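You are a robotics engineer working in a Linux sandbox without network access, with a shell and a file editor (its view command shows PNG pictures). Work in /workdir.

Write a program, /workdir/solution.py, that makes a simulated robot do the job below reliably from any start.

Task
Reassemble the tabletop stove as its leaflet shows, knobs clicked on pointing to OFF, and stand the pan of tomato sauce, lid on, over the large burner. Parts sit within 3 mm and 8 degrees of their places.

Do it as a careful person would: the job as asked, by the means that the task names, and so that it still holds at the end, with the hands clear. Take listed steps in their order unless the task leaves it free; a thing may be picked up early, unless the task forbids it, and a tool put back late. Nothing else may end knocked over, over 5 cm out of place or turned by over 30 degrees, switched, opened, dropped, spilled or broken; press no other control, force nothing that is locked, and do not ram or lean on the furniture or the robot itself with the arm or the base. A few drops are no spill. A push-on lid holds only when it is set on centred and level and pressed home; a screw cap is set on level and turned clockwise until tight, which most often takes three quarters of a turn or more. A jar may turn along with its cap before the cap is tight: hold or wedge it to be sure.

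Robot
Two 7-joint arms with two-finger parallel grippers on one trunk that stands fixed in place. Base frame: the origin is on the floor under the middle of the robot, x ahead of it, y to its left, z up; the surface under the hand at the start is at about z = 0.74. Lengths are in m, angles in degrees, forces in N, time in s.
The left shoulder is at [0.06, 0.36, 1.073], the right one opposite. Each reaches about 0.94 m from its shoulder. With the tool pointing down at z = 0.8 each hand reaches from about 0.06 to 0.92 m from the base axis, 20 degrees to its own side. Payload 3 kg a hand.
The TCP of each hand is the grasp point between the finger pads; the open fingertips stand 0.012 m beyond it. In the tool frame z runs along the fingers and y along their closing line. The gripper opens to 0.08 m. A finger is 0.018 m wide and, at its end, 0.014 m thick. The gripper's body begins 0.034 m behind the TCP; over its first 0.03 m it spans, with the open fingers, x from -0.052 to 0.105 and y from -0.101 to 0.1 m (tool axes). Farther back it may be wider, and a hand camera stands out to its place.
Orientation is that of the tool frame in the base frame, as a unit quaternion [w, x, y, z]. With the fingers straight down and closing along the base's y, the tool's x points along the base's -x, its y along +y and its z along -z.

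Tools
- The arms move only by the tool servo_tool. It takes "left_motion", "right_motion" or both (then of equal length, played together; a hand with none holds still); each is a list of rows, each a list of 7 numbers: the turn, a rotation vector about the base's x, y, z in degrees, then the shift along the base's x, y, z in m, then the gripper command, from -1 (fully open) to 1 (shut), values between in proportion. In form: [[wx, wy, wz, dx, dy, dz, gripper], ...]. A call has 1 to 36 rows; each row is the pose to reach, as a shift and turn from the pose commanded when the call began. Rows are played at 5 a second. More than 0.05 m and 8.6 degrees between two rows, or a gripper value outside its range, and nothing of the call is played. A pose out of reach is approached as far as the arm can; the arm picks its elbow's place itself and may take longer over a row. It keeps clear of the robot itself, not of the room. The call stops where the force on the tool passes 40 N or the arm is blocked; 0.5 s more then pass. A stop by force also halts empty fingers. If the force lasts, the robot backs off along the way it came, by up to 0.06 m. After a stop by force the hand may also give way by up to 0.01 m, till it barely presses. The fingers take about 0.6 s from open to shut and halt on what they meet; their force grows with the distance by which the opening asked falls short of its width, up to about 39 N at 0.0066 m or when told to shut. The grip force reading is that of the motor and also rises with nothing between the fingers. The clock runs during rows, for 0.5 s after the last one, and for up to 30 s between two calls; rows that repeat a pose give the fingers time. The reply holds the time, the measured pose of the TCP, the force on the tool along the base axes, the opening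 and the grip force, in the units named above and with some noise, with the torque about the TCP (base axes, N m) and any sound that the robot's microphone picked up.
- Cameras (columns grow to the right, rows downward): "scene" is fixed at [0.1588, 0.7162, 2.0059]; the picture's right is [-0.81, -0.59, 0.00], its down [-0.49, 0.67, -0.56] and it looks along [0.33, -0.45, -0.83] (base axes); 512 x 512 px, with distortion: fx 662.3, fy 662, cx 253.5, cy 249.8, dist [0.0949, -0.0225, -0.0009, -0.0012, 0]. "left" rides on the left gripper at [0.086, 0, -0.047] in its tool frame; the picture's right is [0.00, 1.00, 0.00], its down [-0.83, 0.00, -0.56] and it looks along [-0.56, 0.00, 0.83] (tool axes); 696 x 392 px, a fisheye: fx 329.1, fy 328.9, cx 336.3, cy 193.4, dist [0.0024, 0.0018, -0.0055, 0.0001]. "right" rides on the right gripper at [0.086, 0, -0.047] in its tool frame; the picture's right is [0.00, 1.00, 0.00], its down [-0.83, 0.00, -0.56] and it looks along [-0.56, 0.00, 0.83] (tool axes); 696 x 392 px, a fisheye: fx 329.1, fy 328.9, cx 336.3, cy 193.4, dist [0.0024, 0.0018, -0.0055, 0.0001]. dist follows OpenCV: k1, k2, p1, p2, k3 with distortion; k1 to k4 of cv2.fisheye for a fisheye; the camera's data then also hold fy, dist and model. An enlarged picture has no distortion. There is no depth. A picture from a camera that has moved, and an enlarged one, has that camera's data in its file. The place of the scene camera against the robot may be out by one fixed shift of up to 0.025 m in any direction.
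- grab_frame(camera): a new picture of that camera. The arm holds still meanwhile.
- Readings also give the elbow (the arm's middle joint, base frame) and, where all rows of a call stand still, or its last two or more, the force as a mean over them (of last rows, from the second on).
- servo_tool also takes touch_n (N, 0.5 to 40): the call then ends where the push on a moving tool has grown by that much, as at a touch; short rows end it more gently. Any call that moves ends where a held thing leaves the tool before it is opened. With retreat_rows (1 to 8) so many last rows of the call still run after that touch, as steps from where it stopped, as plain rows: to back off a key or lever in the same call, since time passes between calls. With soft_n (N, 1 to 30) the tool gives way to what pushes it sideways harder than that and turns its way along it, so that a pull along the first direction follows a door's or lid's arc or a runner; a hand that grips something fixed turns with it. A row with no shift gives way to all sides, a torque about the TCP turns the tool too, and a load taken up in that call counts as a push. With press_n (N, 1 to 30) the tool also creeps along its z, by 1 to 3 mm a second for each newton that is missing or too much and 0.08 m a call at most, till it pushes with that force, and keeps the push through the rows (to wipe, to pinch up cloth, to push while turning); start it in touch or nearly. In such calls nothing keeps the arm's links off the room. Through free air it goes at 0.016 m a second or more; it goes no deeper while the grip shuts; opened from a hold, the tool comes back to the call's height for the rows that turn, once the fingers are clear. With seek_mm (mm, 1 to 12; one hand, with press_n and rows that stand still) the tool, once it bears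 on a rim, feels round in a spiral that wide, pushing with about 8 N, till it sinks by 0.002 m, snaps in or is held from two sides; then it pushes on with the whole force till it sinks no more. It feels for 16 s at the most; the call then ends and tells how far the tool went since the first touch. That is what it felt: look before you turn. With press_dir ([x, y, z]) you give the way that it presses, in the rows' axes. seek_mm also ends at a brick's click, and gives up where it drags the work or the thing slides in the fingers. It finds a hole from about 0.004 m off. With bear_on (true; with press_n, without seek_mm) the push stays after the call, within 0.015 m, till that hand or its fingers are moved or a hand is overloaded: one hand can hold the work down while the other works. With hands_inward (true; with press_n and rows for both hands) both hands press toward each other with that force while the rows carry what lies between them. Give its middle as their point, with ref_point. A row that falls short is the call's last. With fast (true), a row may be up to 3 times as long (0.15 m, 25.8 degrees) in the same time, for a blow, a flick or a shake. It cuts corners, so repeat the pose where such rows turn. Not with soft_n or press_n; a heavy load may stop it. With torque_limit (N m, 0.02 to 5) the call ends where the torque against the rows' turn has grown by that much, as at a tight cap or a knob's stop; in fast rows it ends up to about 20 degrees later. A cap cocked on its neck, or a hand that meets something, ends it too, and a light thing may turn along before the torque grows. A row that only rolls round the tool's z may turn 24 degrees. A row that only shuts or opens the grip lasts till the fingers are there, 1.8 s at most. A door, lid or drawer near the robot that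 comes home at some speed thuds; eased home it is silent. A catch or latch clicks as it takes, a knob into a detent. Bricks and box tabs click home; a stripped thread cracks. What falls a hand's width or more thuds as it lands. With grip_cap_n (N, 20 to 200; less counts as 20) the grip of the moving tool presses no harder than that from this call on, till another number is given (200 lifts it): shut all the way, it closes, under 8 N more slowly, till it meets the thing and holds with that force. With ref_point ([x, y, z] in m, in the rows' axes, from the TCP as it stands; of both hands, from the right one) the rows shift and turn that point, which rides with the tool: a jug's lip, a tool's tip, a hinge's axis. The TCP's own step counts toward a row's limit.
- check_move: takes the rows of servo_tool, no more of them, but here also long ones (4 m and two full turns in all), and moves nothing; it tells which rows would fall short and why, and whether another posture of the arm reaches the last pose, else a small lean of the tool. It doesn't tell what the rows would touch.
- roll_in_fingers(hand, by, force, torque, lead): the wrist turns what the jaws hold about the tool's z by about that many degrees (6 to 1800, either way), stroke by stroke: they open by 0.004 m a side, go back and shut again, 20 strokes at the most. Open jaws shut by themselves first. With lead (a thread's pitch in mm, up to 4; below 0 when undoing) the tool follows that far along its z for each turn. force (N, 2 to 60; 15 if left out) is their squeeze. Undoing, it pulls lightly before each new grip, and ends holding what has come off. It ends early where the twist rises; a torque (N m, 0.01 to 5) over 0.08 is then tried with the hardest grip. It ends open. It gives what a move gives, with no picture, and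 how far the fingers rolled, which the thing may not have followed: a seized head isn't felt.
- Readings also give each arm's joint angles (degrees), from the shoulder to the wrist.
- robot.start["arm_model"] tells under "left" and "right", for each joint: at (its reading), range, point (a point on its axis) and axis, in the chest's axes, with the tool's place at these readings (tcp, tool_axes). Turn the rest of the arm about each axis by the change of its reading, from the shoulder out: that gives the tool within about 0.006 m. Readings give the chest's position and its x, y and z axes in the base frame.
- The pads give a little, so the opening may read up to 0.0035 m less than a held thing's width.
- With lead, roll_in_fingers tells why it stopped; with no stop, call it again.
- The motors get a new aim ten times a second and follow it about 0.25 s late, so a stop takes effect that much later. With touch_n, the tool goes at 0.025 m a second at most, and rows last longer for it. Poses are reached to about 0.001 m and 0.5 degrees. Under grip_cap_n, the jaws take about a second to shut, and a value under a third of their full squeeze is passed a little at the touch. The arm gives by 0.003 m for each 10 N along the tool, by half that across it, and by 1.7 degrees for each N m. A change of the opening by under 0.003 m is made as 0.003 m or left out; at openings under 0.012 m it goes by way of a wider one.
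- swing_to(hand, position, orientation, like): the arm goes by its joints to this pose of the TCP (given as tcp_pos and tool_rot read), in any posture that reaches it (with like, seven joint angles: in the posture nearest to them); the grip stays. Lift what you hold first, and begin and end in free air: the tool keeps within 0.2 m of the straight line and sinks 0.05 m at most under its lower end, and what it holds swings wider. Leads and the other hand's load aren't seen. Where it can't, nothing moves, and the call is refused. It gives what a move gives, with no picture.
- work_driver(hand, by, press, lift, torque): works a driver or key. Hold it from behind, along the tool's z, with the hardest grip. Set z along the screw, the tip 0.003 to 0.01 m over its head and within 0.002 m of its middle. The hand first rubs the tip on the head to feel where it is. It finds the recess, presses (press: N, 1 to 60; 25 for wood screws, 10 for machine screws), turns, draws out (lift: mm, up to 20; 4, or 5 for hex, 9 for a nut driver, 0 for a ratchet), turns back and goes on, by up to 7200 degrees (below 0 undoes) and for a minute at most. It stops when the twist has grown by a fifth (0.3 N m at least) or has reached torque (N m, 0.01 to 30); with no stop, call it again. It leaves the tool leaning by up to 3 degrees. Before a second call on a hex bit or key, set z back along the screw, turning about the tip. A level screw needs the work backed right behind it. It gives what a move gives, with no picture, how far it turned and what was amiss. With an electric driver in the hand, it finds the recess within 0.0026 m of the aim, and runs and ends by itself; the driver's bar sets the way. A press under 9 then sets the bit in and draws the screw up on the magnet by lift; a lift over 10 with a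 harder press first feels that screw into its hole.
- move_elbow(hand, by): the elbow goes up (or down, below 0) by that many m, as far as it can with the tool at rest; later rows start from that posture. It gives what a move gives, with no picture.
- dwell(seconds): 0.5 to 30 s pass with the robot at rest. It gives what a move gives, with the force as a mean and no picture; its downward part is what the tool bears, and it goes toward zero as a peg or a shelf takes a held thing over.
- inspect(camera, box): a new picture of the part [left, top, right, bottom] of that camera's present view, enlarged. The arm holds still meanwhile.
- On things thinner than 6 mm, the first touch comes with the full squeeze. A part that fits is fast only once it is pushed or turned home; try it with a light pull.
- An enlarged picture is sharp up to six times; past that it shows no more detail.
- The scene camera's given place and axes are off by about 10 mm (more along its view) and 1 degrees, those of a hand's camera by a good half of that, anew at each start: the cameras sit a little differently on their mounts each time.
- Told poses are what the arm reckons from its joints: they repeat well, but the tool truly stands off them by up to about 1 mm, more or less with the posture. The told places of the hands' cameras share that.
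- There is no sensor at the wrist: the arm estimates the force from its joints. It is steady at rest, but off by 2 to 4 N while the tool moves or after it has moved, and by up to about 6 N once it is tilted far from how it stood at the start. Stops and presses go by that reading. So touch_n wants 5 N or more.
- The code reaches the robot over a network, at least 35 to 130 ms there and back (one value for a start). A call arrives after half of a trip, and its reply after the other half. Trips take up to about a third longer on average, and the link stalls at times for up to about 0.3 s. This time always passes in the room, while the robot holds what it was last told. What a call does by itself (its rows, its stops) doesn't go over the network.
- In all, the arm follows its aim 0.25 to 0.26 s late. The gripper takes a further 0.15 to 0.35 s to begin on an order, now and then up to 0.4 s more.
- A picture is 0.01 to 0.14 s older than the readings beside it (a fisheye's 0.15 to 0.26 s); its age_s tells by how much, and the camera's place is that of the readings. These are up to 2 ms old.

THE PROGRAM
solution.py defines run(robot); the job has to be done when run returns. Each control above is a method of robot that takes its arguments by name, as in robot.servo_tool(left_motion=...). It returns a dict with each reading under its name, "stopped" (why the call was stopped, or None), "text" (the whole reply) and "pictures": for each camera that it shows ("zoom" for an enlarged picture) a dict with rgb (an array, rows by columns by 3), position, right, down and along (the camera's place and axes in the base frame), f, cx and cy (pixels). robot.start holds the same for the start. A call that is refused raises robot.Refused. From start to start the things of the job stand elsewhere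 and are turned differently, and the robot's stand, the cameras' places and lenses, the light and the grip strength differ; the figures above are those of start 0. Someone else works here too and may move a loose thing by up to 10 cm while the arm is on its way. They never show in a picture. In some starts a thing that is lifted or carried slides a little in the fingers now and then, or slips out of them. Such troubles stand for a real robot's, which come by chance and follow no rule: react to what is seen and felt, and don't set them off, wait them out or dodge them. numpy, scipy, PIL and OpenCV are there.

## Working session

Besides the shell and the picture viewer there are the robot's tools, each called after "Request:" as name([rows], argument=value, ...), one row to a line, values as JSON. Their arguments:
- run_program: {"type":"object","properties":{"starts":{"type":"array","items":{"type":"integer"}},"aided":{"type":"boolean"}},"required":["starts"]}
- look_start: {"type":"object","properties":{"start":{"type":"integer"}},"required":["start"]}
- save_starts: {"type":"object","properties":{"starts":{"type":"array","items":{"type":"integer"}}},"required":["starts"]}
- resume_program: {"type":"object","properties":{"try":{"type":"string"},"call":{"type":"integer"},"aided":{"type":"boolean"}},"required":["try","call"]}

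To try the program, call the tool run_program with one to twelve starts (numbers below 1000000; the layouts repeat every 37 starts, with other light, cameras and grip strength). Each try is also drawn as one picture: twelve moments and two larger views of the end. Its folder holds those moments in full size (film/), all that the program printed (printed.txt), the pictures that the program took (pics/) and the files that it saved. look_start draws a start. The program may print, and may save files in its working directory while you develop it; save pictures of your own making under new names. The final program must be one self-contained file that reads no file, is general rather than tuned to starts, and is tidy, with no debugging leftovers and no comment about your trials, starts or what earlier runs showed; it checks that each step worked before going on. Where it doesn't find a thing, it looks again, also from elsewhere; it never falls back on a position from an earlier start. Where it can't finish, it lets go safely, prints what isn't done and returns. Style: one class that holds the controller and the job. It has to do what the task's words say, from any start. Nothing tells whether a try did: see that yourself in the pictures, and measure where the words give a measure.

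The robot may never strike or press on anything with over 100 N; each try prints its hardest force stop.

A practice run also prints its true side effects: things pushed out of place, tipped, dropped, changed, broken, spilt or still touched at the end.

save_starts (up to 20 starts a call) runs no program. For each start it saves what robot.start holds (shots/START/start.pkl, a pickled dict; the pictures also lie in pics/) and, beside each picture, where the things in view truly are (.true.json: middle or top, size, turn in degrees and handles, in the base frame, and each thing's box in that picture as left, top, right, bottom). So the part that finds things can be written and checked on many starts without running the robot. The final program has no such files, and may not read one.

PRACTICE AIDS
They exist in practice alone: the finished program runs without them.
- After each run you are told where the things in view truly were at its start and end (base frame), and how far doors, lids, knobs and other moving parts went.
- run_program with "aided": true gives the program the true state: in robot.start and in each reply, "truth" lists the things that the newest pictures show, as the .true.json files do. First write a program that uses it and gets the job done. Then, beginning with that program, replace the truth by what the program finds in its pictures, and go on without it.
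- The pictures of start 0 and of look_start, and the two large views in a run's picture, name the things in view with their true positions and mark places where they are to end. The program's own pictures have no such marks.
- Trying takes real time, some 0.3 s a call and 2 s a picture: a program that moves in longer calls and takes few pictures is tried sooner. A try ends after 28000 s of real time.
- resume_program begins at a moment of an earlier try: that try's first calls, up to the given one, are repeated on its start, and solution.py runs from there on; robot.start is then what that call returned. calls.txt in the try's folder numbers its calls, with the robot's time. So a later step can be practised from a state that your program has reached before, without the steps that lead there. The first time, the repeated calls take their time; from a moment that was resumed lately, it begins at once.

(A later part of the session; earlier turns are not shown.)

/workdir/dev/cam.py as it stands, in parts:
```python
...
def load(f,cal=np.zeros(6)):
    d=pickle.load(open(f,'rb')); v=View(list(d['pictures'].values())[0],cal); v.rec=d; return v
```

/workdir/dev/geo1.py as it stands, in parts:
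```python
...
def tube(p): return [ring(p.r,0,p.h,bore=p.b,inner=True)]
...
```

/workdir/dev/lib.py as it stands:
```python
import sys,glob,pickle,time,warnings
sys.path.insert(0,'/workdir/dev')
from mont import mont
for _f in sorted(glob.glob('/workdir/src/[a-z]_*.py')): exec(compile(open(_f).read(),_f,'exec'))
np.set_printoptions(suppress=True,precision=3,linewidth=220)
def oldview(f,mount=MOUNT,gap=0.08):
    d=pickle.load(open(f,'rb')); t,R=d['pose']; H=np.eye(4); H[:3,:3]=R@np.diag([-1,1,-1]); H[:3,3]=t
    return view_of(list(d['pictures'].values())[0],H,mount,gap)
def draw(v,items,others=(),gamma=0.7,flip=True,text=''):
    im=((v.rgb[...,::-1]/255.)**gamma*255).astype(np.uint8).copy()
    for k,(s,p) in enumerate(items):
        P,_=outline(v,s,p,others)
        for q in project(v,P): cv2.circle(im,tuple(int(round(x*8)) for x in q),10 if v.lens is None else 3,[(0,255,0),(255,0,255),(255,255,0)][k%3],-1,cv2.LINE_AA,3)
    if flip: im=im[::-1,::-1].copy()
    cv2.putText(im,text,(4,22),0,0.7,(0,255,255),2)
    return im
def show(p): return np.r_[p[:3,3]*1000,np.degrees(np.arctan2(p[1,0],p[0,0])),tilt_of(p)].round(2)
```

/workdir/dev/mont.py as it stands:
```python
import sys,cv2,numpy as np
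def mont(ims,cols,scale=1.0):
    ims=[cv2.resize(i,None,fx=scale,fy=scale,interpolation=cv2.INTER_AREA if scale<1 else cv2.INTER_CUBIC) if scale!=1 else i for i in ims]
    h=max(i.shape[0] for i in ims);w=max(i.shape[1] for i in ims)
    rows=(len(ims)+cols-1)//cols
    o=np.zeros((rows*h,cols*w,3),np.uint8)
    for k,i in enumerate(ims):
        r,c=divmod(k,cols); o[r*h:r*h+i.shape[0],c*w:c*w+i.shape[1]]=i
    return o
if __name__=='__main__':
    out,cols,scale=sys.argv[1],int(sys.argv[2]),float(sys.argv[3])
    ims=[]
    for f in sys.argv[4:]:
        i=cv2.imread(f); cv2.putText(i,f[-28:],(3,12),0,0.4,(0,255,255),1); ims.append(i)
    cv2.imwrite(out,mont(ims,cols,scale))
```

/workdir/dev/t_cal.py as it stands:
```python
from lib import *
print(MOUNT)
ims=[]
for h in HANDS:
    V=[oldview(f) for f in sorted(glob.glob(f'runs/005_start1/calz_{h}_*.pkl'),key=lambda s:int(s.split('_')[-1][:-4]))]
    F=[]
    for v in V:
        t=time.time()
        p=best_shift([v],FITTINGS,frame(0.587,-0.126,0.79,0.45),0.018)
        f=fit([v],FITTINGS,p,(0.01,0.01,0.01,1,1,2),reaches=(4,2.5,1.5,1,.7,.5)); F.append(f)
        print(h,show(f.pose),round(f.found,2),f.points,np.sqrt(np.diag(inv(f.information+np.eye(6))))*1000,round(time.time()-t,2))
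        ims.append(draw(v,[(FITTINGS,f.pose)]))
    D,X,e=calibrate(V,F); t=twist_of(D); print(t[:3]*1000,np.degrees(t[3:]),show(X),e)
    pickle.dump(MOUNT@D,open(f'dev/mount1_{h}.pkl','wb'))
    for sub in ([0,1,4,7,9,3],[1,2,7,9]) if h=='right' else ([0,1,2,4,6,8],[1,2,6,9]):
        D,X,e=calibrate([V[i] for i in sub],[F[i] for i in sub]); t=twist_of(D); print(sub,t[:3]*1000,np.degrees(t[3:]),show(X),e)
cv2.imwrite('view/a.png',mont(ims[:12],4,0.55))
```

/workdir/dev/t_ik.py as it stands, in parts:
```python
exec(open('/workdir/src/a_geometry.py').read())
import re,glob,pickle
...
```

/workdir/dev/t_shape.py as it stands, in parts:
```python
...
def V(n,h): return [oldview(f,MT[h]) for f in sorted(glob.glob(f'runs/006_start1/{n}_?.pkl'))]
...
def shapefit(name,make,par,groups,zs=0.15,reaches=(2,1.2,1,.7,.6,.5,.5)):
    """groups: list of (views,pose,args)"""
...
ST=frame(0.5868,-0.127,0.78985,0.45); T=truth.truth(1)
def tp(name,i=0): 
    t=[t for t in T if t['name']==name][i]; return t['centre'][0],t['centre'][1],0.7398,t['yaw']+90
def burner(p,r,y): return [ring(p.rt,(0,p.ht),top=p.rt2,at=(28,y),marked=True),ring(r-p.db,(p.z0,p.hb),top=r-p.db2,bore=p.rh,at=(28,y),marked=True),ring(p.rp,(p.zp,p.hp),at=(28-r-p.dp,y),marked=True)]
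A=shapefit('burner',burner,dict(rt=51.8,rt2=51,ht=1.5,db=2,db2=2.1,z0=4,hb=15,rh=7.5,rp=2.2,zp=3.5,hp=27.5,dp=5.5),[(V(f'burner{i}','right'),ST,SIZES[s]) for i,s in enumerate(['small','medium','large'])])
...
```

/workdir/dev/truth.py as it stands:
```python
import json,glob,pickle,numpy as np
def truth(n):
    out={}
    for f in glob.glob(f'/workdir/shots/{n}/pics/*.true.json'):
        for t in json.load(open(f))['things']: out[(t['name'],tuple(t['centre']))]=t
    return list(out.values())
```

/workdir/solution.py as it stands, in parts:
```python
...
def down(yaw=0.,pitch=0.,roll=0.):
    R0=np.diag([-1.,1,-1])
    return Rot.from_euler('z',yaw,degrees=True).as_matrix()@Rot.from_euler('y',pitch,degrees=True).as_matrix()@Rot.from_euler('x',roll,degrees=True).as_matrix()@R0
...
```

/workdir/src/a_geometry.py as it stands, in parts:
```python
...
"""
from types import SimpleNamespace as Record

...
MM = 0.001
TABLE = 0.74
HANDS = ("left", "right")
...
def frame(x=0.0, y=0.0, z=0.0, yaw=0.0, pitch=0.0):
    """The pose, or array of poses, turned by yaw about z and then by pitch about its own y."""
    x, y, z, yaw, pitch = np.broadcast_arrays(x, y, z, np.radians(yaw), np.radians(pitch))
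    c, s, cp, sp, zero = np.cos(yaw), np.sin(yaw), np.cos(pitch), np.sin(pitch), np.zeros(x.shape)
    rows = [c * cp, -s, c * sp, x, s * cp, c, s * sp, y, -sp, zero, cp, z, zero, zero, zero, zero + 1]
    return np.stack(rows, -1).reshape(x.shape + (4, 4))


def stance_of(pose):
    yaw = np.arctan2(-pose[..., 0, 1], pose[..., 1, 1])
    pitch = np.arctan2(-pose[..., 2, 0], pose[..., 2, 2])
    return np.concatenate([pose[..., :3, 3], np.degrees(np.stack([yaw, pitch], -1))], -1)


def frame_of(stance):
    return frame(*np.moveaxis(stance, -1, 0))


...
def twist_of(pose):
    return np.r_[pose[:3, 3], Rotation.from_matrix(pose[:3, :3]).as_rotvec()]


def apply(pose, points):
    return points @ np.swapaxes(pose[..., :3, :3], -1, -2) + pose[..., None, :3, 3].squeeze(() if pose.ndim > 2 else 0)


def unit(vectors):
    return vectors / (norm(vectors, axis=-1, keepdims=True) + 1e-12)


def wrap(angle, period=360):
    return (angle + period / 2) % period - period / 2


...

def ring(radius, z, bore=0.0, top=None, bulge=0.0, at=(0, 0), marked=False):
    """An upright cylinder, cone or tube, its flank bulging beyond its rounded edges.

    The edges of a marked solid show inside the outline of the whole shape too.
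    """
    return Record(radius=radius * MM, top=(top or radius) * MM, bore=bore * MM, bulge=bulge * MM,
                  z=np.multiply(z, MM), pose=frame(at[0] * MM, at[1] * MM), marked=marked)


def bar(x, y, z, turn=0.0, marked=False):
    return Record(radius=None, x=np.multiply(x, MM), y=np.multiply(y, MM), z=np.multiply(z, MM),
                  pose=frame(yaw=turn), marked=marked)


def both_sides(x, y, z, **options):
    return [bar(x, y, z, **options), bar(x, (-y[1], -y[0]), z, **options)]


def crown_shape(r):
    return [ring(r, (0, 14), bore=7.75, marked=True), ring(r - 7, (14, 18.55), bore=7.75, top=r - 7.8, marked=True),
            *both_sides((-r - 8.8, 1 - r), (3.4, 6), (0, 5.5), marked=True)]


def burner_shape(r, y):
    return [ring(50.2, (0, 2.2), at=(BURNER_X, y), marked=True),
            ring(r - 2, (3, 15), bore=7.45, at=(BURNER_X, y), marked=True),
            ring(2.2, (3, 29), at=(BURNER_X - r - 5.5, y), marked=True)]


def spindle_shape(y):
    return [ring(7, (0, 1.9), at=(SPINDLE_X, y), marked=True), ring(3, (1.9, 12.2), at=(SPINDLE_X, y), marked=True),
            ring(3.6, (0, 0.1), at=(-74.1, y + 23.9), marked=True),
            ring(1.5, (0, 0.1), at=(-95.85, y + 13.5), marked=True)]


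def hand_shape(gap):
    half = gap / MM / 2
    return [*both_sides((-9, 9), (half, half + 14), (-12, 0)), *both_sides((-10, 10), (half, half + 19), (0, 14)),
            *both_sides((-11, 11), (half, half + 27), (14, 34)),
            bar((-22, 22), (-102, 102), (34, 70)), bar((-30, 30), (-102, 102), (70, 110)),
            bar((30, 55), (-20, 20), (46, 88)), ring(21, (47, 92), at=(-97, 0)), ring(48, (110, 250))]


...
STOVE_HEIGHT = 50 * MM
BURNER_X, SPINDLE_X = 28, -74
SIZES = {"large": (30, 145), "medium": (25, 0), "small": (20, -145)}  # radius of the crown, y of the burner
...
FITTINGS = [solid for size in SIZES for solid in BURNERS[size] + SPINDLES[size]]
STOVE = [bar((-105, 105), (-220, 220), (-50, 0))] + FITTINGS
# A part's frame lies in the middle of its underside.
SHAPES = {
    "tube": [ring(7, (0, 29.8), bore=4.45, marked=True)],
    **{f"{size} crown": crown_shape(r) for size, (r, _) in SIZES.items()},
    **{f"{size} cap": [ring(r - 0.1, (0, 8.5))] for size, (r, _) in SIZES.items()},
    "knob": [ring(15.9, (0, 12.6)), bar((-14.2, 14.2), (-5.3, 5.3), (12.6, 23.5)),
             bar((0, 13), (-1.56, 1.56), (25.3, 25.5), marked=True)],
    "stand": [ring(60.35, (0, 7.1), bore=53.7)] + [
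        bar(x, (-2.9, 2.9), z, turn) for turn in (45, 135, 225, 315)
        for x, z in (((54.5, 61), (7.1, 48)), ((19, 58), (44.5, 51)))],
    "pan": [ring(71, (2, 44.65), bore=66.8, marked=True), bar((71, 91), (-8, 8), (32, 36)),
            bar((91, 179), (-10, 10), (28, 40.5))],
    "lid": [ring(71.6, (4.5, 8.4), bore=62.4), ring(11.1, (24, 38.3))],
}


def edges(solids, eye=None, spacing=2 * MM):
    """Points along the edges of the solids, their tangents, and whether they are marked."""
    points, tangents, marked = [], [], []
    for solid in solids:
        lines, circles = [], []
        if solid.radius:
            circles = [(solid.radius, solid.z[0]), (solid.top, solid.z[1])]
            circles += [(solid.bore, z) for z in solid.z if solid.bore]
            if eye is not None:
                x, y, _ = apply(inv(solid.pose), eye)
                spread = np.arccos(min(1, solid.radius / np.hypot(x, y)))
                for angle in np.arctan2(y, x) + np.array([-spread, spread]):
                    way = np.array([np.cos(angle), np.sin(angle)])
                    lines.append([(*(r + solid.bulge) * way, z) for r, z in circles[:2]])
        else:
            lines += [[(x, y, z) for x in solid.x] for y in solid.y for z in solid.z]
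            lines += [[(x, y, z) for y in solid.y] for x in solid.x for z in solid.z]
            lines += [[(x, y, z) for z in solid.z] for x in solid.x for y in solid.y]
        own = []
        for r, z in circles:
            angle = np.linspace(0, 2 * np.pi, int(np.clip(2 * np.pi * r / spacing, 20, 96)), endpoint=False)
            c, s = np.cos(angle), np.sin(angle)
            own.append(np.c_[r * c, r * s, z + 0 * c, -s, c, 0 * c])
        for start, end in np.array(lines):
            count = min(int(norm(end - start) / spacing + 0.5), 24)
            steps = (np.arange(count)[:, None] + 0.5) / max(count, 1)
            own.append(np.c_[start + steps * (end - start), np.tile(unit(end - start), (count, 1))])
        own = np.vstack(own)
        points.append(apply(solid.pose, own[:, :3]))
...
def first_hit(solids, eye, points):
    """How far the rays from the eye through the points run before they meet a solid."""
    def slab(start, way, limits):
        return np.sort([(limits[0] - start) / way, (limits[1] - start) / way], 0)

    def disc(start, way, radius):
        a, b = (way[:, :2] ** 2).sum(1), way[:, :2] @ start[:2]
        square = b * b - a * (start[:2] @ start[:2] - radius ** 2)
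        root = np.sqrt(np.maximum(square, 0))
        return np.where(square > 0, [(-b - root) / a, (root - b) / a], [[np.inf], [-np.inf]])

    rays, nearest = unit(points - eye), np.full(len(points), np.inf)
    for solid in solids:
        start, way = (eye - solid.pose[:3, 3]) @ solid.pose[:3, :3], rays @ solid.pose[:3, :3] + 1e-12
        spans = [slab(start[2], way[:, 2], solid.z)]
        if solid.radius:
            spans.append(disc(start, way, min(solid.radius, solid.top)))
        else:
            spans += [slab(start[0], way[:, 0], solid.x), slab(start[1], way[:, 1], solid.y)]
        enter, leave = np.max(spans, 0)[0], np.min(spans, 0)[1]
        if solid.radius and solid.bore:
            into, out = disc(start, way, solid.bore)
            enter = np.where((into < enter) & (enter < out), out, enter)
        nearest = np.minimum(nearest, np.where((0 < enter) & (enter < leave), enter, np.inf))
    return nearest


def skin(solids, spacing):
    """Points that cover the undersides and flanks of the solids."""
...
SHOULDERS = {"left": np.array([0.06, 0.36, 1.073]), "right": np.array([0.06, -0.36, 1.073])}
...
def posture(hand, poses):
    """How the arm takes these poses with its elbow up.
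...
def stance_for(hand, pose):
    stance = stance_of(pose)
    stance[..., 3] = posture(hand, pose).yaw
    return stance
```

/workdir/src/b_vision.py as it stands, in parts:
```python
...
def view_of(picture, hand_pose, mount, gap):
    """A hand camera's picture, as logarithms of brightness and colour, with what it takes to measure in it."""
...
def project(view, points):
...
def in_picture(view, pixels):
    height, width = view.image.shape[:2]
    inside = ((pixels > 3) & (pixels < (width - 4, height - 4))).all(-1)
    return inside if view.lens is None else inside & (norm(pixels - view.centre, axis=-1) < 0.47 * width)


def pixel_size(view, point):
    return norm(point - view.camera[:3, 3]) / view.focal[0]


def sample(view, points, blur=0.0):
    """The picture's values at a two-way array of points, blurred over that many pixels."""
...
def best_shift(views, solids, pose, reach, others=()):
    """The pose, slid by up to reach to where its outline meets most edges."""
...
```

View /workdir/view/a.png

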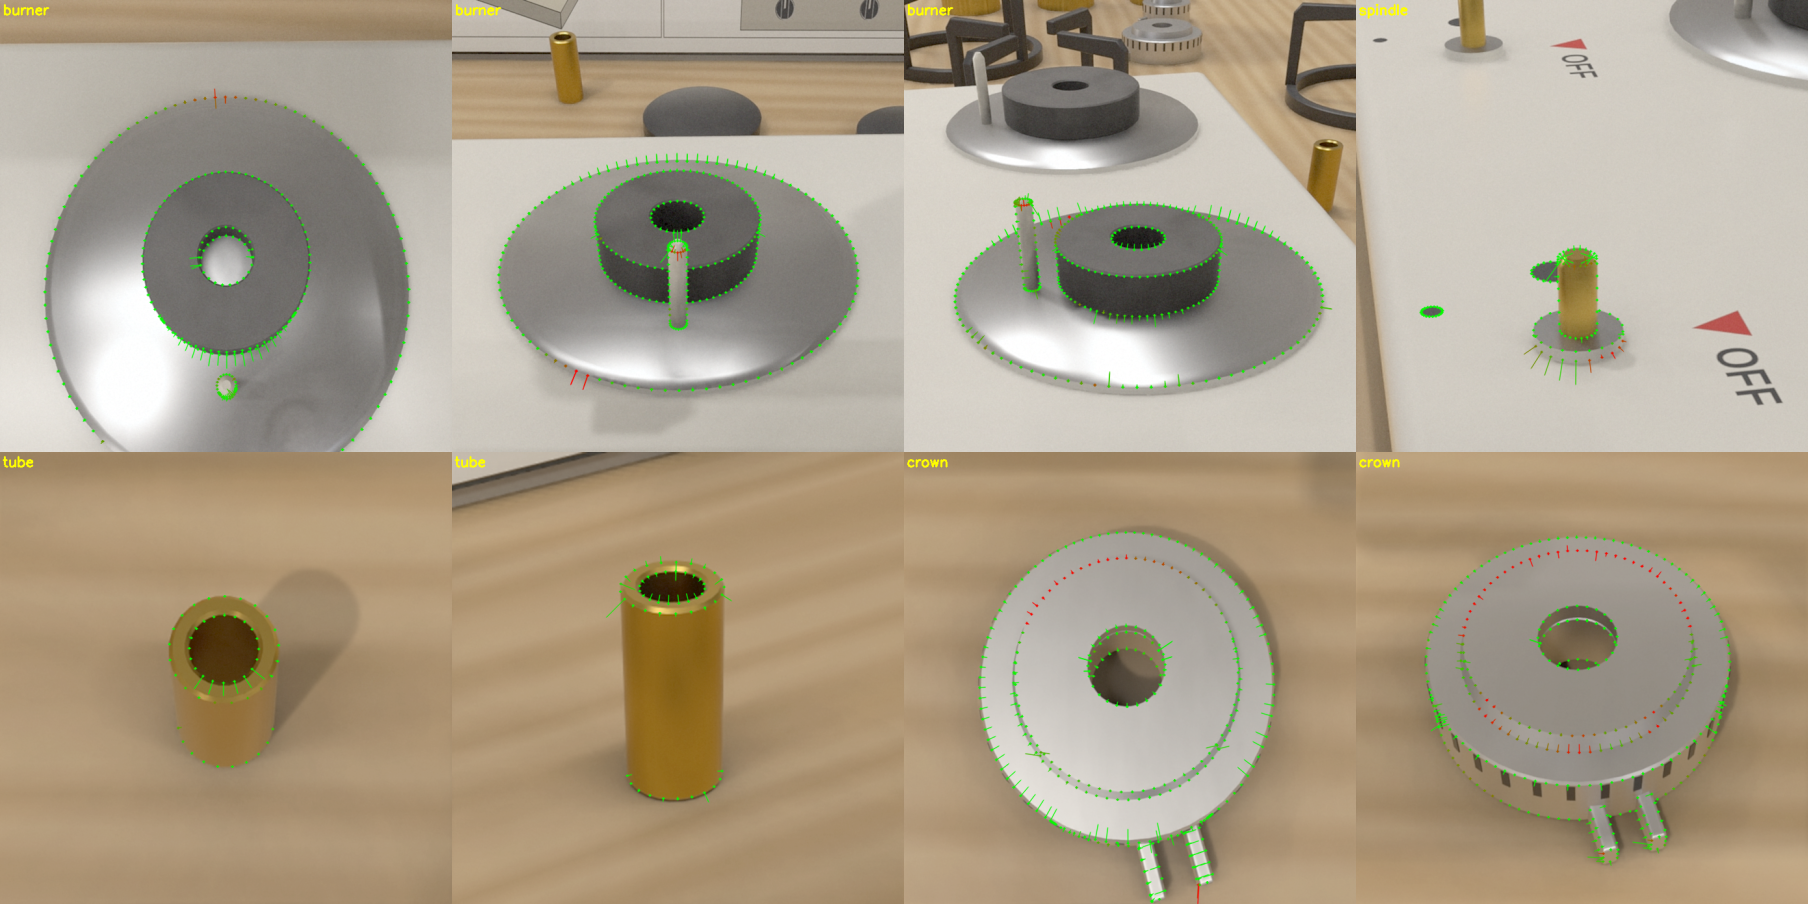

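View /workdir/view/b.png

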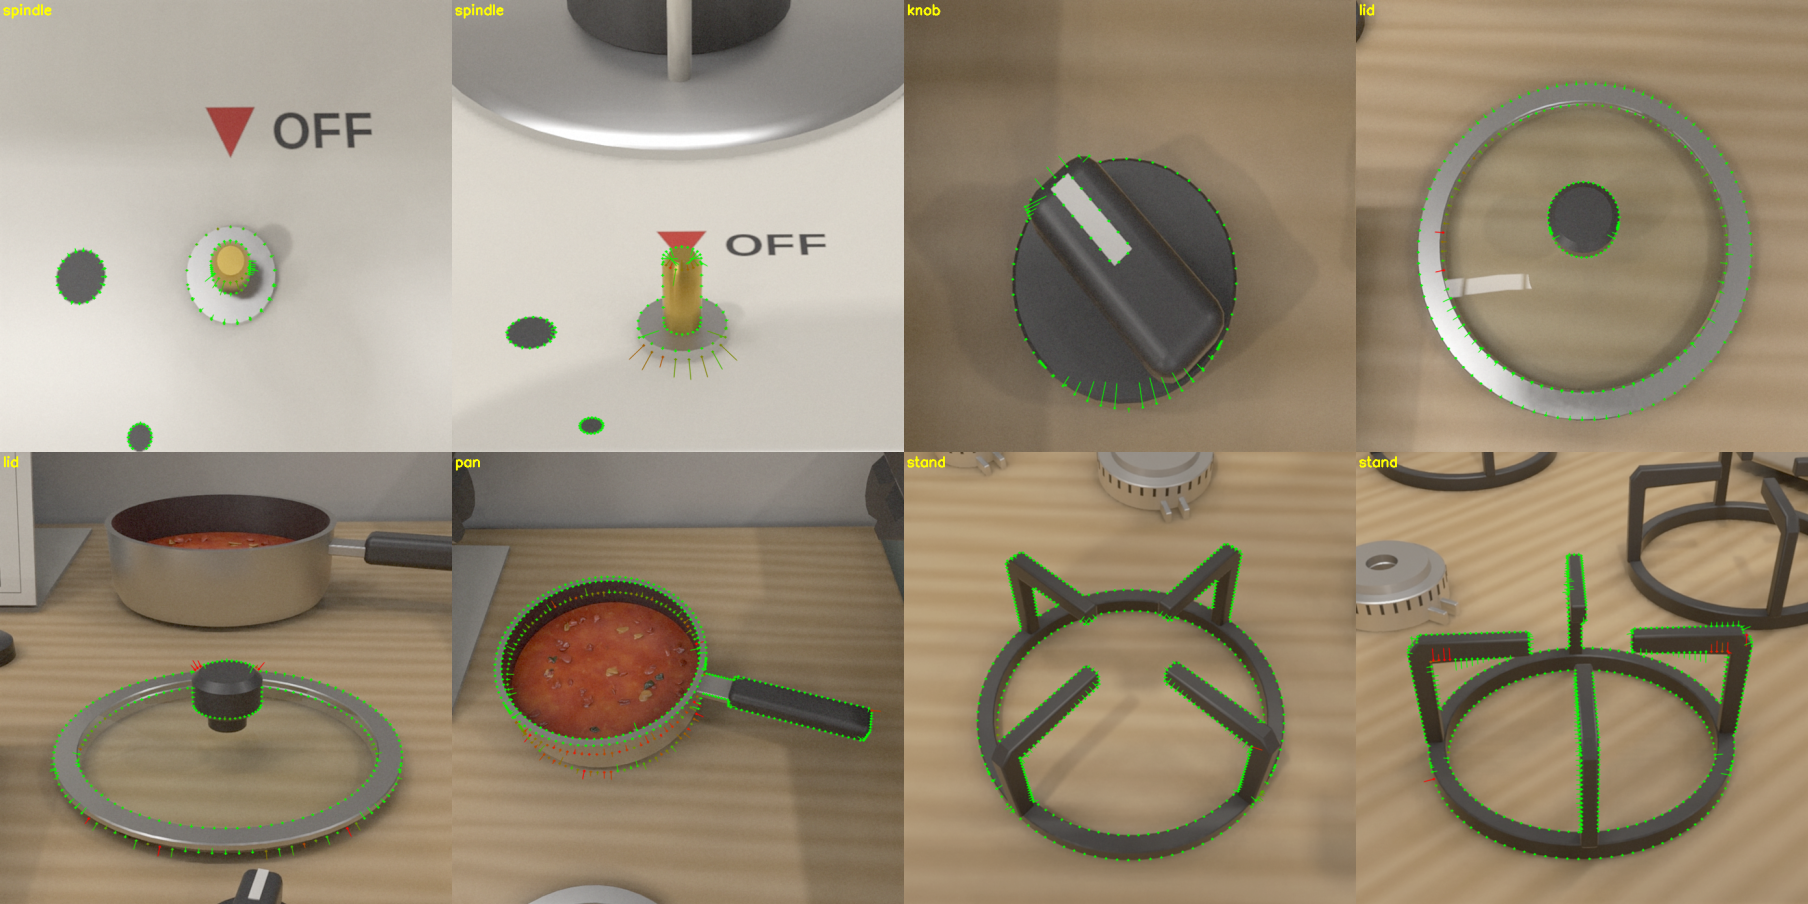

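```bash
cd /workdir; python3 - <<'E'
s=open('dev/t_shape.py').read()
i=s.index('def burner(p,r,y)')
open('dev/t_shape2.py','w').write(s[:i]+'''
def burner(p,r,y): return [ring(p.rt,(p.ht-.01,p.ht),at=(28,y),marked=True),ring(r-p.db,(p.z0,p.hb),bore=p.rh,at=(28,y),marked=True),ring(p.rp,(p.zp,p.hp),at=(28-r-p.dp,y),marked=True)]
A=shapefit('burner',burner,dict(rt=52.7,ht=1.5,db=2,z0=4,hb=15,rh=7.45,rp=2.2,zp=3.5,hp=27.5,dp=5.5),[(V(f'burner{i}','right'),ST,SIZES[s]) for i,s in enumerate(['small','medium','large'])],zs=0.03)
H=shapefit('pan',lambda p:[ring(p.r,(p.s,p.h),bore=p.b,marked=True),ring(p.r0,(p.z0,p.s),top=p.r),bar((71,p.x0),(-p.nw,p.nw),(p.n0,p.n1)),bar((p.x0,p.x1),(-p.w,p.w),(p.h0,p.h1))],dict(r=71,s=22,h=44.65,b=66.8,r0=69.5,z0=1,x0=91,nw=8,n0=33,n1=37,x1=179,w=9,h0=28,h1=41),[(V('pan','right'),frame(*tp('small sauce pan'))@frame(yaw=-90)@frame(-0.0545),())],reaches=(3,3,2,2,1,1,1))
cv2.imwrite('view/a.png',mont(A[2:4]+H[:2],4,0.65))
''')
E
python3 dev/t_shape2.py
```

```text
burner {'rt': 52.4, 'ht': 1.63, 'db': 2.07, 'z0': 4.13, 'hb': 15.12, 'rh': 7.41, 'rp': 2.24, 'zp': 3.7, 'hp': 27.05, 'dp': 5.5} med 0.049 z [np.float64(789.85), np.float64(789.85), np.float64(789.85)] E [0.079 0.157 0.089]
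pan {'r': 70.95, 's': 21.44, 'h': 44.49, 'b': 66.66, 'r0': 67.44, 'z0': -0.17, 'x0': 91.64, 'nw': 8.13, 'n0': 35.93, 'n1': 35.95, 'x1': 178.68, 'w': 8.04, 'h0': 28.03, 'h1': 41.39} med 0.1 z [np.float64(739.81)] E [0.085 0.258 0.343]
```

```bash
cd /workdir; python3 - <<'E'
s=open('src/a_geometry.py').read()
s=s.replace('''def ring(radius, z, bore=0.0, top=None, bulge=0.0, at=(0, 0), marked=False):
    """An upright cylinder, cone or tube, its flank bulging beyond its rounded edges.

    The edges of a marked solid show inside the outline of the whole shape too.
    """
    return Record(radius=radius * MM, top=(top or radius) * MM, bore=bore * MM, bulge=bulge * MM,
                  z=np.multiply(z, MM), pose=frame(at[0] * MM, at[1] * MM), marked=marked)''','''def ring(radius, z, bore=0.0, top=None, at=(0, 0), marked=False):
    """An upright cylinder, cone or tube. The edges of a marked solid show inside the outline too."""
    return Record(radius=radius * MM, top=(top or radius) * MM, bore=bore * MM, z=np.multiply(z, MM),
                  pose=frame(at[0] * MM, at[1] * MM), marked=marked)''')
s=s.replace('''                    way = np.array([np.cos(angle), np.sin(angle)])
                    lines.append([(*(r + solid.bulge) * way, z) for r, z in circles[:2]])''','''                    lines.append([(r * np.cos(angle), r * np.sin(angle), z) for r, z in circles[:2]])''')
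s=s.replace('''            circles = [(solid.radius, solid.z[0]), (solid.top, solid.z[1])]
            circles += [(solid.bore, z) for z in solid.z if solid.bore]
            if eye is not None:''','''            circles = [(solid.radius, solid.z[0]), (solid.top, solid.z[1])]
            circles += [(solid.bore, z) for z in solid.z if solid.bore]
            if eye is not None:''')
s=s.replace("        for r, z in circles:\n            angle","        for r, z in dict.fromkeys(circles):\n            angle")
s=s.replace('''    return [ring(r, (0, 14), bore=7.75, marked=True), ring(r - 7, (14, 18.55), bore=7.75, top=r - 7.8, marked=True),
            *both_sides((-r - 8.8, 1 - r), (3.4, 6), (0, 5.5), marked=True)]''','''    return [ring(r, (0, 14), bore=7.7, marked=True), ring(r - 6.9, (14, 18.6), bore=7.7, top=r - 7.8, marked=True),
            *both_sides((-r - 8.7, 1 - r), (3.3, 6.1), (0, 5.3), marked=True)]''')
s=s.replace('''    return [ring(50.2, (0, 2.2), at=(BURNER_X, y), marked=True),
            ring(r - 2, (3, 15), bore=7.45, at=(BURNER_X, y), marked=True),
            ring(2.2, (3, 29), at=(BURNER_X - r - 5.5, y), marked=True)]''','''    return [ring(52.4, (1.6, 1.6), at=(BURNER_X, y), marked=True),
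            ring(r - 2.05, (4.1, 15.1), bore=7.4, at=(BURNER_X, y), marked=True),
            ring(2.25, (3.7, 27.5), at=(BURNER_X - r - 5.5, y), marked=True)]''')
s=s.replace('''    return [ring(7, (0, 1.9), at=(SPINDLE_X, y), marked=True), ring(3, (1.9, 12.2), at=(SPINDLE_X, y), marked=True),
            ring(3.6, (0, 0.1), at=(-74.1, y + 23.9), marked=True),
            ring(1.5, (0, 0.1), at=(-95.85, y + 13.5), marked=True)]''','''    return [ring(7, (1.6, 1.6), at=(SPINDLE_X, y), marked=True), ring(2.92, (1.6, 13), at=(SPINDLE_X, y), marked=True),
            ring(3.85, (0, 0), at=(-74.1, y + 23.9), marked=True), ring(1.7, (0, 0), at=(-95.85, y + 13.5), marked=True)]''')
i=s.index('SHAPES = {'); j=s.index('def edges')
s=s[:i]+'''SHAPES = {
    "tube": [ring(6.95, (0.1, 29.2), bore=4.4, marked=True)],
    **{f"{size} crown": crown_shape(r) for size, (r, _) in SIZES.items()},
    **{f"{size} cap": [ring(r - 0.17, (0, 8.5))] for size, (r, _) in SIZES.items()},
    "knob": [ring(15.9, (0, 12.15)), bar((-14.25, 14.25), (-5.5, 5.5), (12.15, 23.5)),
             bar((0, 13.1), (-1.6, 1.6), (25, 25), marked=True)],
    "stand": [ring(60.35, (0, 6.9), bore=53.7)] + [
        bar(x, (-2.8, 2.8), z, turn) for turn in (45, 135, 225, 315)
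        for x, z in (((54.6, 61), (6.9, 47)), ((18.4, 57.4), (44.4, 51)))],
    "pan": [ring(70.95, (21.4, 44.5), bore=66.7, marked=True), ring(68, (0, 21.4), top=70.95),
            bar((71, 91.5), (-8, 8), (35, 36.5)), bar((91.5, 178.7), (-9, 9), (28, 41))],
    "lid": [ring(71.55, (4.2, 8.1), bore=62.2), ring(13.75, (25.2, 36.8))],
}


'''+s[j:]
s=s.replace("np.where((0 < enter) & (enter < leave), enter, np.inf)","np.where((0 < enter) & (enter <= leave), enter, np.inf)")
s=s.replace('''    return points @ np.swapaxes(pose[..., :3, :3], -1, -2) + pose[..., None, :3, 3].squeeze(() if pose.ndim > 2 else 0)''','''    """The points as placed by a pose, or by each of an array of poses."""
    shift = pose[:3, 3] if pose.ndim == 2 else pose[..., None, :3, 3]
    return points @ np.swapaxes(pose[..., :3, :3], -1, -2) + shift''')
open('src/a_geometry.py','w').write(s)
E
python3 dev/t_cal.py | grep -v '^left\|^right'; python3 dev/t_fit.py | head -24
```

```text
[[ 0.     0.827  0.562 -0.086]
 [ 1.     0.     0.     0.   ]
 [ 0.     0.562 -0.827  0.047]
 [ 0.     0.     0.     1.   ]]
[-0.451  1.445  5.003] [0.233 0.101 0.506] [ 586.75 -126.62  790.13    0.43    0.03] 0.632788709794248
[0, 1, 2, 4, 6, 8] [-0.841  1.448  4.937] [0.221 0.257 0.296] [ 586.79 -126.28  790.24    0.68    0.05] 0.6063369038914266
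[1, 2, 6, 9] [-0.111  1.478  5.551] [0.264 0.01  0.766] [ 586.78 -126.95  789.53    0.17    0.04] 0.5048035237251367
[-2.441  7.231  4.964] [-0.129  0.61   0.108] [ 586.8  -126.63  790.01    0.53    0.06] 0.5237546125401478
[0, 1, 4, 7, 9, 3] [-2.92   7.113  5.034] [-0.13   0.786 -0.122] [ 586.74 -126.31  789.85    0.82    0.04] 0.4095928996346434
[1, 2, 7, 9] [-2.254  7.01   4.959] [-0.146  0.594  0.171] [ 586.71 -126.79  789.85    0.46    0.05] 0.34239310980189525
burner0 [ 586.8  -126.6   790.      0.45    0.  ] [ 586.84 -126.95  790.07    0.45    0.06] 0.79 514 0.09
     single [ 0.01  0.06 -0.03  0.    0.02] 0.82 px 0.254
     single [ 0.14 -0.08 -0.13  0.    0.06] 0.81 px 0.236
burner1 [ 586.8  -126.6   790.      0.45    0.  ] [ 586.91 -126.9   789.83    0.45    0.08] 0.73 831 0.12
     single [ 0.19 -0.01 -0.09  0.    0.  ] 0.85 px 0.206
     single [ 0.03 -0.04 -0.24  0.    0.05] 0.84 px 0.182
     single [-0.03  0.29  0.02  0.   -0.02] 0.72 px 0.197
burner2 [ 586.8  -126.6   790.      0.45    0.  ] [ 586.7  -126.9   790.08    0.45    0.06] 0.69 555 0.1
     single [ 0.1  -0.38 -0.32  0.   -0.01] 0.87 px 0.254
     single [ 0.17  0.14 -0.19  0.    0.02] 0.85 px 0.234
spindle [ 586.8  -126.6   790.      0.45    0.  ] [ 586.92 -126.96  789.7     0.45    0.02] 0.78 292 0.14
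     single [ 0.04 -0.03  0.08  0.    0.01] 0.84 px 0.120
     single [-0.11 -0.13  0.92  0.    0.01] 0.86 px 0.131
     single [-0.63  0.03  0.33  0.    0.02] 0.83 px 0.143
tube [782.  76. 740.   0.   0.] [781.11  76.08 739.65   0.     0.02] 0.81 162 0.08
     single [0.01 0.03 0.11 0.   0.01] 0.8 px 0.098
     single [ 0.8  -0.53 -0.61 -0.    0.  ] 0.84 px 0.097
crown_large [718.33 335.24 740.    16.     0.  ] [717.58 334.78 740.2   15.58   0.04] 0.59 1006 0.17
     single [ 0.1   0.03 -0.72  0.16  0.02] 0.74 px 0.155
     single [-0.04 -0.04 -0.58 -0.04  0.  ] 0.67 px 0.136
     single [ 0.74 -0.13 -0.29 -0.22 -0.01] 0.71 px 0.143
cap_large [ 788. -137.  740.  -13.    0.] [ 787.33 -138.03  739.59  -13.      0.03] 0.86 211 0.09
     single [-0.01 -0.03  0.03  0.   -0.01] 0.9 px 0.121
     single [-0.12  0.03  0.08  0.    0.03] 0.84 px 0.119
```

```bash
cd /workdir; cat > src/c_room.py <<'E'


# ---------------------------------------------------------------- keeping clear

CELL = 2 * MM
MAP_CORNER, MAP_SHAPE = np.array([0.1, -0.9]), (550, 900)
MARGINS = np.array([2, 4, 7, 11, 18]) * MM
COUNTER_Y, COUNTER_TOP, WALL_X = -0.675, 0.92, 1.07
LEAFLET_SLOPE, LEAFLET_HEIGHT = 2.15, 0.29


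def relief(shapes, leaflet):
    """Maps of the height of all that stands on the table, one grown by each of the margins."""
    heights = np.zeros(MAP_SHAPE, np.float32)
    pieces = [apply(pose, skin([solid], 8 * MM if solid.radius else 1.0)) for solids, pose in shapes for solid in solids]
    for piece in sorted(pieces, key=lambda points: points[:, 2].max()):
        corners = np.round((piece[:, 1::-1] - MAP_CORNER[::-1]) / CELL * 16).astype(np.int32)
        cv2.fillConvexPoly(heights, cv2.convexHull(corners), float(piece[:, 2].max()), shift=4)
    x, y = MAP_CORNER[:, None, None] + CELL * np.indices(MAP_SHAPE)
    heights = np.maximum(heights, np.maximum(COUNTER_TOP * (y < COUNTER_Y), 2.0 * (x > WALL_X)))
    if leaflet:
        rise = np.minimum((x - np.polyval(leaflet.foot, y)) * LEAFLET_SLOPE, LEAFLET_HEIGHT)
        heights = np.maximum(heights, (TABLE + rise) * (rise > 0) * (leaflet.y[0] < y) * (y < leaflet.y[1]))
    maps = []
    for margin in MARGINS:
        cells = np.arange(-9, 10) * CELL
        disc = np.hypot(cells[:, None], cells) <= margin + 1e-6
        maps.append(cv2.dilate(heights.astype(np.float32), disc.astype(np.uint8)) + 0.7 * margin)
    return maps


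def heights_under(heights, points):
    cells = np.clip(np.round((points[..., :2] - MAP_CORNER) / CELL).astype(int), 0, np.subtract(MAP_SHAPE, 1))
    return heights[cells[..., 0], cells[..., 1]]


def clearance(maps, poses, points):
    """For each pose, the widest margin that all its points keep; 0 if they keep none."""
    kept, left = np.zeros(len(poses)), np.arange(len(poses))
    for margin, heights in zip(MARGINS, maps):
        placed = apply(poses[left], points)
        left = left[(placed[..., 2] > heights_under(heights, placed)).all(1)]
        kept[left] = margin
    return kept


def routes(hand, start, goal, maps, points):
    """Ways between two stances, best first: up, over everything, down. Each leg is an array of stances."""
    along = np.linspace(0, 1, 41)[:, None]
    found = []
    for bow in (0, 0.05, 0.1, 0.17, 0.25, 0.33):
        over = start + along * (goal - start)
        over[:, :2] -= bow * np.sin(np.pi * along) * unit(over[:, :2] - SHOULDERS[hand][:2])
        placed = apply(frame_of(over), points)
        floor = np.maximum(heights_under(maps[-1], placed), TABLE + 0.015)
        needed = over[:, 2] + (floor - placed[..., 2]).max(1)
        over[:, 2] = np.linspace(max(start[2], needed.max()), max(goal[2], needed.max()), len(over))
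        legs = [np.linspace(start, over[0], 5), over, np.linspace(over[-1], goal, 5)]
        slack = posture(hand, frame_of(np.vstack(legs))).slack
        short = min(0.5, slack[0], slack[-1]) - slack.min()
        cost = 10 * max(short, 0) + bow + 2 * max(needed.max() - 0.93, 0)
        found.append(Record(legs=legs, cost=cost, reachable=slack.min() > min(-0.3, slack[0] - 0.1)))
    return sorted(found, key=lambda route: route.cost)
E
cat > src/d_find.py <<'E'


# ---------------------------------------------------------------- finding things

def top_view(view, height, corner, shape, cell):
    """The picture laid out on a level plane, x down its rows, and where it shows that plane."""
    points = np.dstack([*(np.reshape(corner, (2, 1, 1)) + cell * np.indices(shape)), np.full(shape, height)])
    shown = in_picture(view, project(view, points))
    eye = apply(inv(view.hand), view.camera[:3, 3])
    hidden = np.zeros(view.image.shape[:2], np.uint8)
    for finger in view.fingers:
        corners = project(view, apply(view.hand, skin([finger], 1.0)))
        cv2.fillConvexPoly(hidden, cv2.convexHull(corners.astype(np.int32)), 1)
    pixels = project(view, points).astype(np.float32)
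    shown &= cv2.remap(cv2.dilate(hidden, np.ones((41, 41))), pixels[..., 0], pixels[..., 1], cv2.INTER_NEAREST) == 0
    return sample(view, points, 0.5 * cell / pixel_size(view, np.r_[view.camera[:2, 3], height])), shown


def spot_stove(view):
    """The likeliest pose of the stove in a view: a pale top with three dark burners on the wood."""
    cell, corner, height = 5 * MM, np.array([0.2, -0.65]), TABLE + STOVE_HEIGHT
    image, shown = top_view(view, height, corner, (160, 230), cell)
    image[~shown] = np.median(image[shown], 0)
    grid = np.dstack([*(np.indices((111, 111)) - 55) * cell, np.zeros((111, 111))])
    best = Record(score=-1)
    for yaw in np.arange(-45, 46, 3):
        x, y, _ = np.moveaxis(apply(frame(yaw=-yaw), grid), -1, 0) / MM
        beyond = np.maximum(abs(x) - 105, abs(y) - 220)
        burner = np.min([np.hypot(x - BURNER_X, y - at) for _, at in SIZES.values()], 0)
        patterns = [(1, beyond > 0, beyond < 35), (0, np.digitize(burner, (23, 52)), beyond < -5)]
        score = sum(cv2.matchTemplate(np.ascontiguousarray(image[..., channel]), pattern.astype(np.float32),
                                      cv2.TM_CCOEFF_NORMED, mask=mask.astype(np.float32)).clip(-1, 1)
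                    for channel, pattern, mask in patterns)
        peak = np.unravel_index(np.nan_to_num(score, nan=-1).argmax(), score.shape)
        if score[peak] > best.score:
            best = Record(score=score[peak], pose=frame(*corner + cell * np.add(peak, 55), height, yaw))
    return best
E
cat > src/e_job.py <<'E'


# ---------------------------------------------------------------- the job

PARKED = {"left": (0.36, 0.58, 1.05, 0, 0), "right": (0.36, -0.56, 1.07, 0, 0)}
LOOKOUTS = {"right": [(0.5, -0.12), (0.76, -0.12), (0.73, -0.4), (0.44, -0.42)],
            "left": [(0.46, 0.3), (0.74, 0.38), (0.76, 0.1)]}
LOOKOUT_HEIGHT = 0.99
OPEN = 0.08


class Trouble(Exception):
    """A step did not work out."""


class StoveJob:
    """Drives the two arms through the steps of the leaflet."""

    def __init__(self, robot):
        self.robot = robot
        self.readings = dict(robot.start)
        self.grip = {hand: OPEN for hand in HANDS}
        self.mount = {hand: MOUNT for hand in HANDS}
        self.stove = {}
        self.leaflet = None
        self.parts = []
        self.held = None

    # ------------------------------------------------------------ moving

    def pose(self, hand):
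        w, x, y, z = self.readings[f"{hand}_tool_rot"]
        pose = frame(*self.readings[f"{hand}_tcp_pos"])
        pose[:3, :3] = Rotation.from_quat([x, y, z, w]).as_matrix() * [-1, 1, -1]
        return pose

    def gap(self, hand):
        return self.readings[f"{hand}_finger_gap"]

    def play(self, hand, poses, **guards):
        """Play one row for each pose. Gives the reply."""
        start = self.pose(hand)
        command = float(np.clip(1 - 2 * self.grip[hand] / OPEN, -1, 1))
        turns = Rotation.from_matrix(poses[:, :3, :3] @ start[:3, :3].T).as_rotvec(degrees=True)
        rows = [[*row, command] for row in np.c_[turns, poses[:, :3, 3] - start[:3, 3]].tolist()]
        reply = self.robot.servo_tool(**{f"{hand}_motion": rows}, **guards)
        self.readings.update(reply)
        return reply

    def follow(self, hand, leg, pace=1.0, rest=0):
        """Move through a run of stances, easing in and out, then rest for some rows."""
        steps = np.diff(leg, axis=0)
        rows = np.maximum(norm(steps[:, :3], axis=1) / 0.045, norm(steps[:, 3:], axis=1) / 7) * 1.3 / pace
        rows = np.r_[0, np.cumsum(rows + 1e-9)]
        for start, end in pairwise(np.linspace(0, rows[-1], int(rows[-1] // 30) + 2)):
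            time = np.linspace(0, 1, int(end - start) + 2)[1:]
            reached = start + (end - start) * np.r_[time - 0.3 * np.sin(2 * np.pi * time) / (2 * np.pi), np.ones(rest)]
            stances = np.column_stack([np.interp(reached, rows, column) for column in leg.T])
            reply = self.play(hand, frame_of(stances))
            miss = twist_of(inv(frame_of(stances[-1])) @ self.pose(hand))
            if reply["stopped"] and (norm(miss[:3]) > 5 * MM or norm(miss[3:]) > np.radians(3)):
                raise Trouble(f"the {hand} arm was {reply['stopped']}")

    def move(self, hand, pose, pace=1.0, rest=0):
        """Move straight to a pose nearby."""
        start, goal = stance_of(self.pose(hand)), stance_of(pose)
        goal[3] = start[3] + wrap(goal[3] - start[3])
        self.follow(hand, np.array([start, goal]), pace, rest)

    def travel(self, hand, pose, pace=1.0, rest=0):
        """Bring the hand, with what it holds, to a pose by a way that is clear."""
        points = skin(hand_shape(self.gap(hand)), 6 * MM)
        if self.held and self.held.hand == hand:
            points = np.vstack([points, apply(self.held.pose, skin(SHAPES[self.held.part.kind], 6 * MM))])
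        route = routes(hand, stance_for(hand, self.pose(hand)), stance_for(hand, pose), self.obstacles(), points)[0]
        legs = [leg for leg in route.legs if abs(leg[-1] - leg[0]).max() > 3 * MM] or route.legs[-1:]
        for leg in legs:
            self.follow(hand, leg, pace, rest if leg is legs[-1] else 0)

    def obstacles(self, without=None):
        return relief(self.scene(without), self.leaflet)

    def scene(self, without=None):
        """The shapes and poses of the stove and of the parts that stand somewhere."""
        shapes = [(STOVE, stove) for stove in self.stove.values()][:1]
        return shapes + [(SHAPES[part.kind], part.pose) for part in self.parts
                         if part is not without and part.pose is not None]

    def make_way(self, hand):
        """Park the other hand."""
        other = HANDS[hand == "left"]
        if norm(self.pose(other)[:3, 3] - PARKED[other][:3]) > 0.02:
            self.travel(other, frame(*PARKED[other]))

    # ------------------------------------------------------------ looking

    def look(self, hand, point=None, radius=0.0):
        """A picture from the hand's camera: its whole view, or enlarged round a point."""
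        pose = self.pose(hand)
        if point is None:
            picture = self.robot.grab_frame(camera=hand)["pictures"][hand]
        else:
            whole = view_of(self.robot.start["pictures"][hand], pose, self.mount[hand], 0)
            size = np.array(whole.image.shape[1::-1])
            half = int(np.clip(radius / pixel_size(whole, point), 58, size[1] // 2))
            middle = np.clip(project(whole, point), half, size - half).astype(int)
            picture = self.robot.inspect(camera=hand, box=np.r_[middle - half, middle + half].tolist())["pictures"]["zoom"]
        return view_of(picture, pose, self.mount[hand], self.gap(hand))

    def facing(self, hand, point, distance, yaw, pitch=0.0):
        """The pose of the hand whose camera looks straight at a point."""
        turned = frame(yaw=yaw, pitch=pitch)
        return frame(*point - apply(turned @ self.mount[hand], np.array([0, 0, distance]))) @ turned

    def calibrate(self, hand, stove):
        """Measure how the hand's camera sits on its mount, from views of the stove."""
        side = 1 if hand == "left" else -1
        views, fits = [], []
        for y, distance, yaw, pitch in ((-0.07, 0.22, -20, 0), (0.09, 0.2, -20, 25), (0.07, 0.22, 55, 0),
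                                        (0.12, 0.2, -100, 0), (0.0, 0.22, -190, 12), (0.07, 0.32, -110, 0)):
            point = apply(stove, np.array([-0.01, side * y, 0]))
            self.travel(hand, self.facing(hand, point, distance, side * yaw, pitch), rest=3)
            view = self.look(hand, point, 0.13)
            guess = best_shift([view], FITTINGS, stove, 0.02)
            found = fit([view], FITTINGS, guess, (0.01, 0.01, 0.01, 1, 1, 3), reaches=(5, 4, 2.5, 1.5, 1, 0.7, 0.5))
            if found.found > 0.45:
                views.append(view)
                fits.append(found)
        if len(views) < 4:
            raise Trouble(f"the {hand} camera cannot make out the stove")
        correction, self.stove[hand], error = calibrate(views, fits)
        self.mount[hand] = self.mount[hand] @ correction
        t = twist_of(correction); print(hand, "calibrated", np.round(t[:3] / MM, 2), np.round(np.degrees(t[3:]), 2), np.round(stance_of(self.stove[hand]), 4), round(error, 2), [round(f.found, 2) for f in fits])

    def survey(self):
        views = {}
        for hand, lookouts in LOOKOUTS.items():
            self.make_way(hand)
            views[hand] = []
            for x, y in lookouts:
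                self.travel(hand, frame(x, y, LOOKOUT_HEIGHT), rest=2)
                views[hand].append(self.look(hand))
            if hand == "right":
                spot = spot_stove(views[hand][0]); print("stove", spot.score, stance_of(spot.pose))
                stove = self.stove["right"] = spot.pose
            self.calibrate(hand, self.stove["right"])
            for view in views[hand]:
                view.camera = view.hand @ self.mount[hand]
        return views


def run(robot):
    job = StoveJob(robot)
    views = job.survey()
    import pickle
    for vs in views.values():
        for v in vs: v.blurred = {}; v.image = None
    pickle.dump(dict(views=views, mount=job.mount, stove=job.stove), open("survey.pkl", "wb"))
E
sed -i 's/^from types import SimpleNamespace as Record/from itertools import pairwise\nfrom types import SimpleNamespace as Record/' src/a_geometry.py
cat > dev/logwrap.py <<'E'


# ---- development only: log of the calls
_run = run
def run(robot):
    import pickle, traceback
    log = []
    class Logged:
        start = robot.start
        Refused = robot.Refused
        def __getattr__(self, name):
            def call(**kw):
                try:
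                    r = getattr(robot, name)(**kw)
                except robot.Refused as e:
                    log.append((name, kw, {"refused": str(e)})); raise
                s = dict(r)
                s["pictures"] = {c: {k: v for k, v in p.items() if k != "rgb"} for c, p in r.get("pictures", {}).items()}
                log.append((name, kw, s))
                return r
            return call
    try:
        _run(Logged())
    finally:
        pickle.dump((robot.start, log), open("log.pkl", "wb"))
E
cat > dev/build.sh <<'E'
#!/bin/bash
cd /workdir; cat src/[a-z]_*.py > solution.py; [ "$1" = clean ] || cat dev/logwrap.py >> solution.py; python3 -c "import ast;ast.parse(open('solution.py').read())"; wc -l solution.py
E
chmod +x dev/build.sh; dev/build.sh; python3 --version
cat > dev/t_stove.py <<'E'
from lib import *
import truth
class R: pass
for n in range(0,37,2):
    s=pickle.load(open(f'shots/{n}/start.pkl','rb')); r=R(); r.start=s; j=StoveJob(r)
    v=view_of(s['pictures']['right'],j.pose('right'),MOUNT,0.08); t=time.time(); b=spot_stove(v)
    T=[t for t in truth.truth(n) if 'stove' in t['name']][0]
    print(n,round(b.score,2),(stance_of(b.pose)-[*T['centre'][:2],0.79,T['yaw']+90,0])[[0,1,3]],j.pose('right')[:3,3],round(time.time()-t,2))
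E
python3 dev/t_stove.py
```

```text
704 solution.py
Python 3.13.15
0 1.44 [0.002 0.005 1.   ] [ 0.632 -0.237  1.09 ] 0.42
2 1.6 [-0.01   0.001  1.   ] [ 0.517 -0.194  1.022] 0.36
4 1.57 [-0.002  0.003  1.   ] [ 0.511 -0.217  1.081] 0.41
6 1.65 [-0.006  0.001 -0.   ] [ 0.502 -0.153  1.04 ] 0.46
8 1.64 [-0.002 -0.004 -1.   ] [ 0.586 -0.233  1.103] 0.4
10 1.58 [0.006 0.    1.   ] [ 0.532 -0.186  1.011] 0.43
12 1.51 [ 0.006 -0.005 -2.   ] [ 0.614 -0.16   1.056] 0.44
14 1.66 [-0.006  0.006 -1.   ] [ 0.5   -0.241  1.003] 0.37
16 1.66 [ 0.003 -0.002  1.   ] [ 0.577 -0.186  1.11 ] 0.46
18 1.59 [ 0.01  -0.004  0.   ] [ 0.619 -0.166  1.064] 0.42
20 1.5 [ 0.011 -0.001  2.   ] [ 0.622 -0.288  1.074] 0.39
22 1.64 [-0.009 -0.009  1.   ] [ 0.57  -0.229  1.017] 0.48
24 1.6 [-0.009  0.002 -1.   ] [ 0.49  -0.235  1.105] 0.4
26 1.57 [ 0.003 -0.005  1.   ] [ 0.489 -0.163  1.025] 0.42
28 1.63 [ 0.005 -0.007  0.   ] [ 0.603 -0.178  1.018] 0.44
30 1.36 [ 0.013  0.003 -2.   ] [ 0.636 -0.164  1.061] 0.38
32 1.59 [ 0.  0. -1.] [ 0.484 -0.249  1.001] 0.47
34 1.38 [0.005 0.001 1.   ] [ 0.609 -0.312  1.005] 0.39
36 1.63 [-0.005  0.005  1.   ] [ 0.504 -0.139  1.084] 0.42
```

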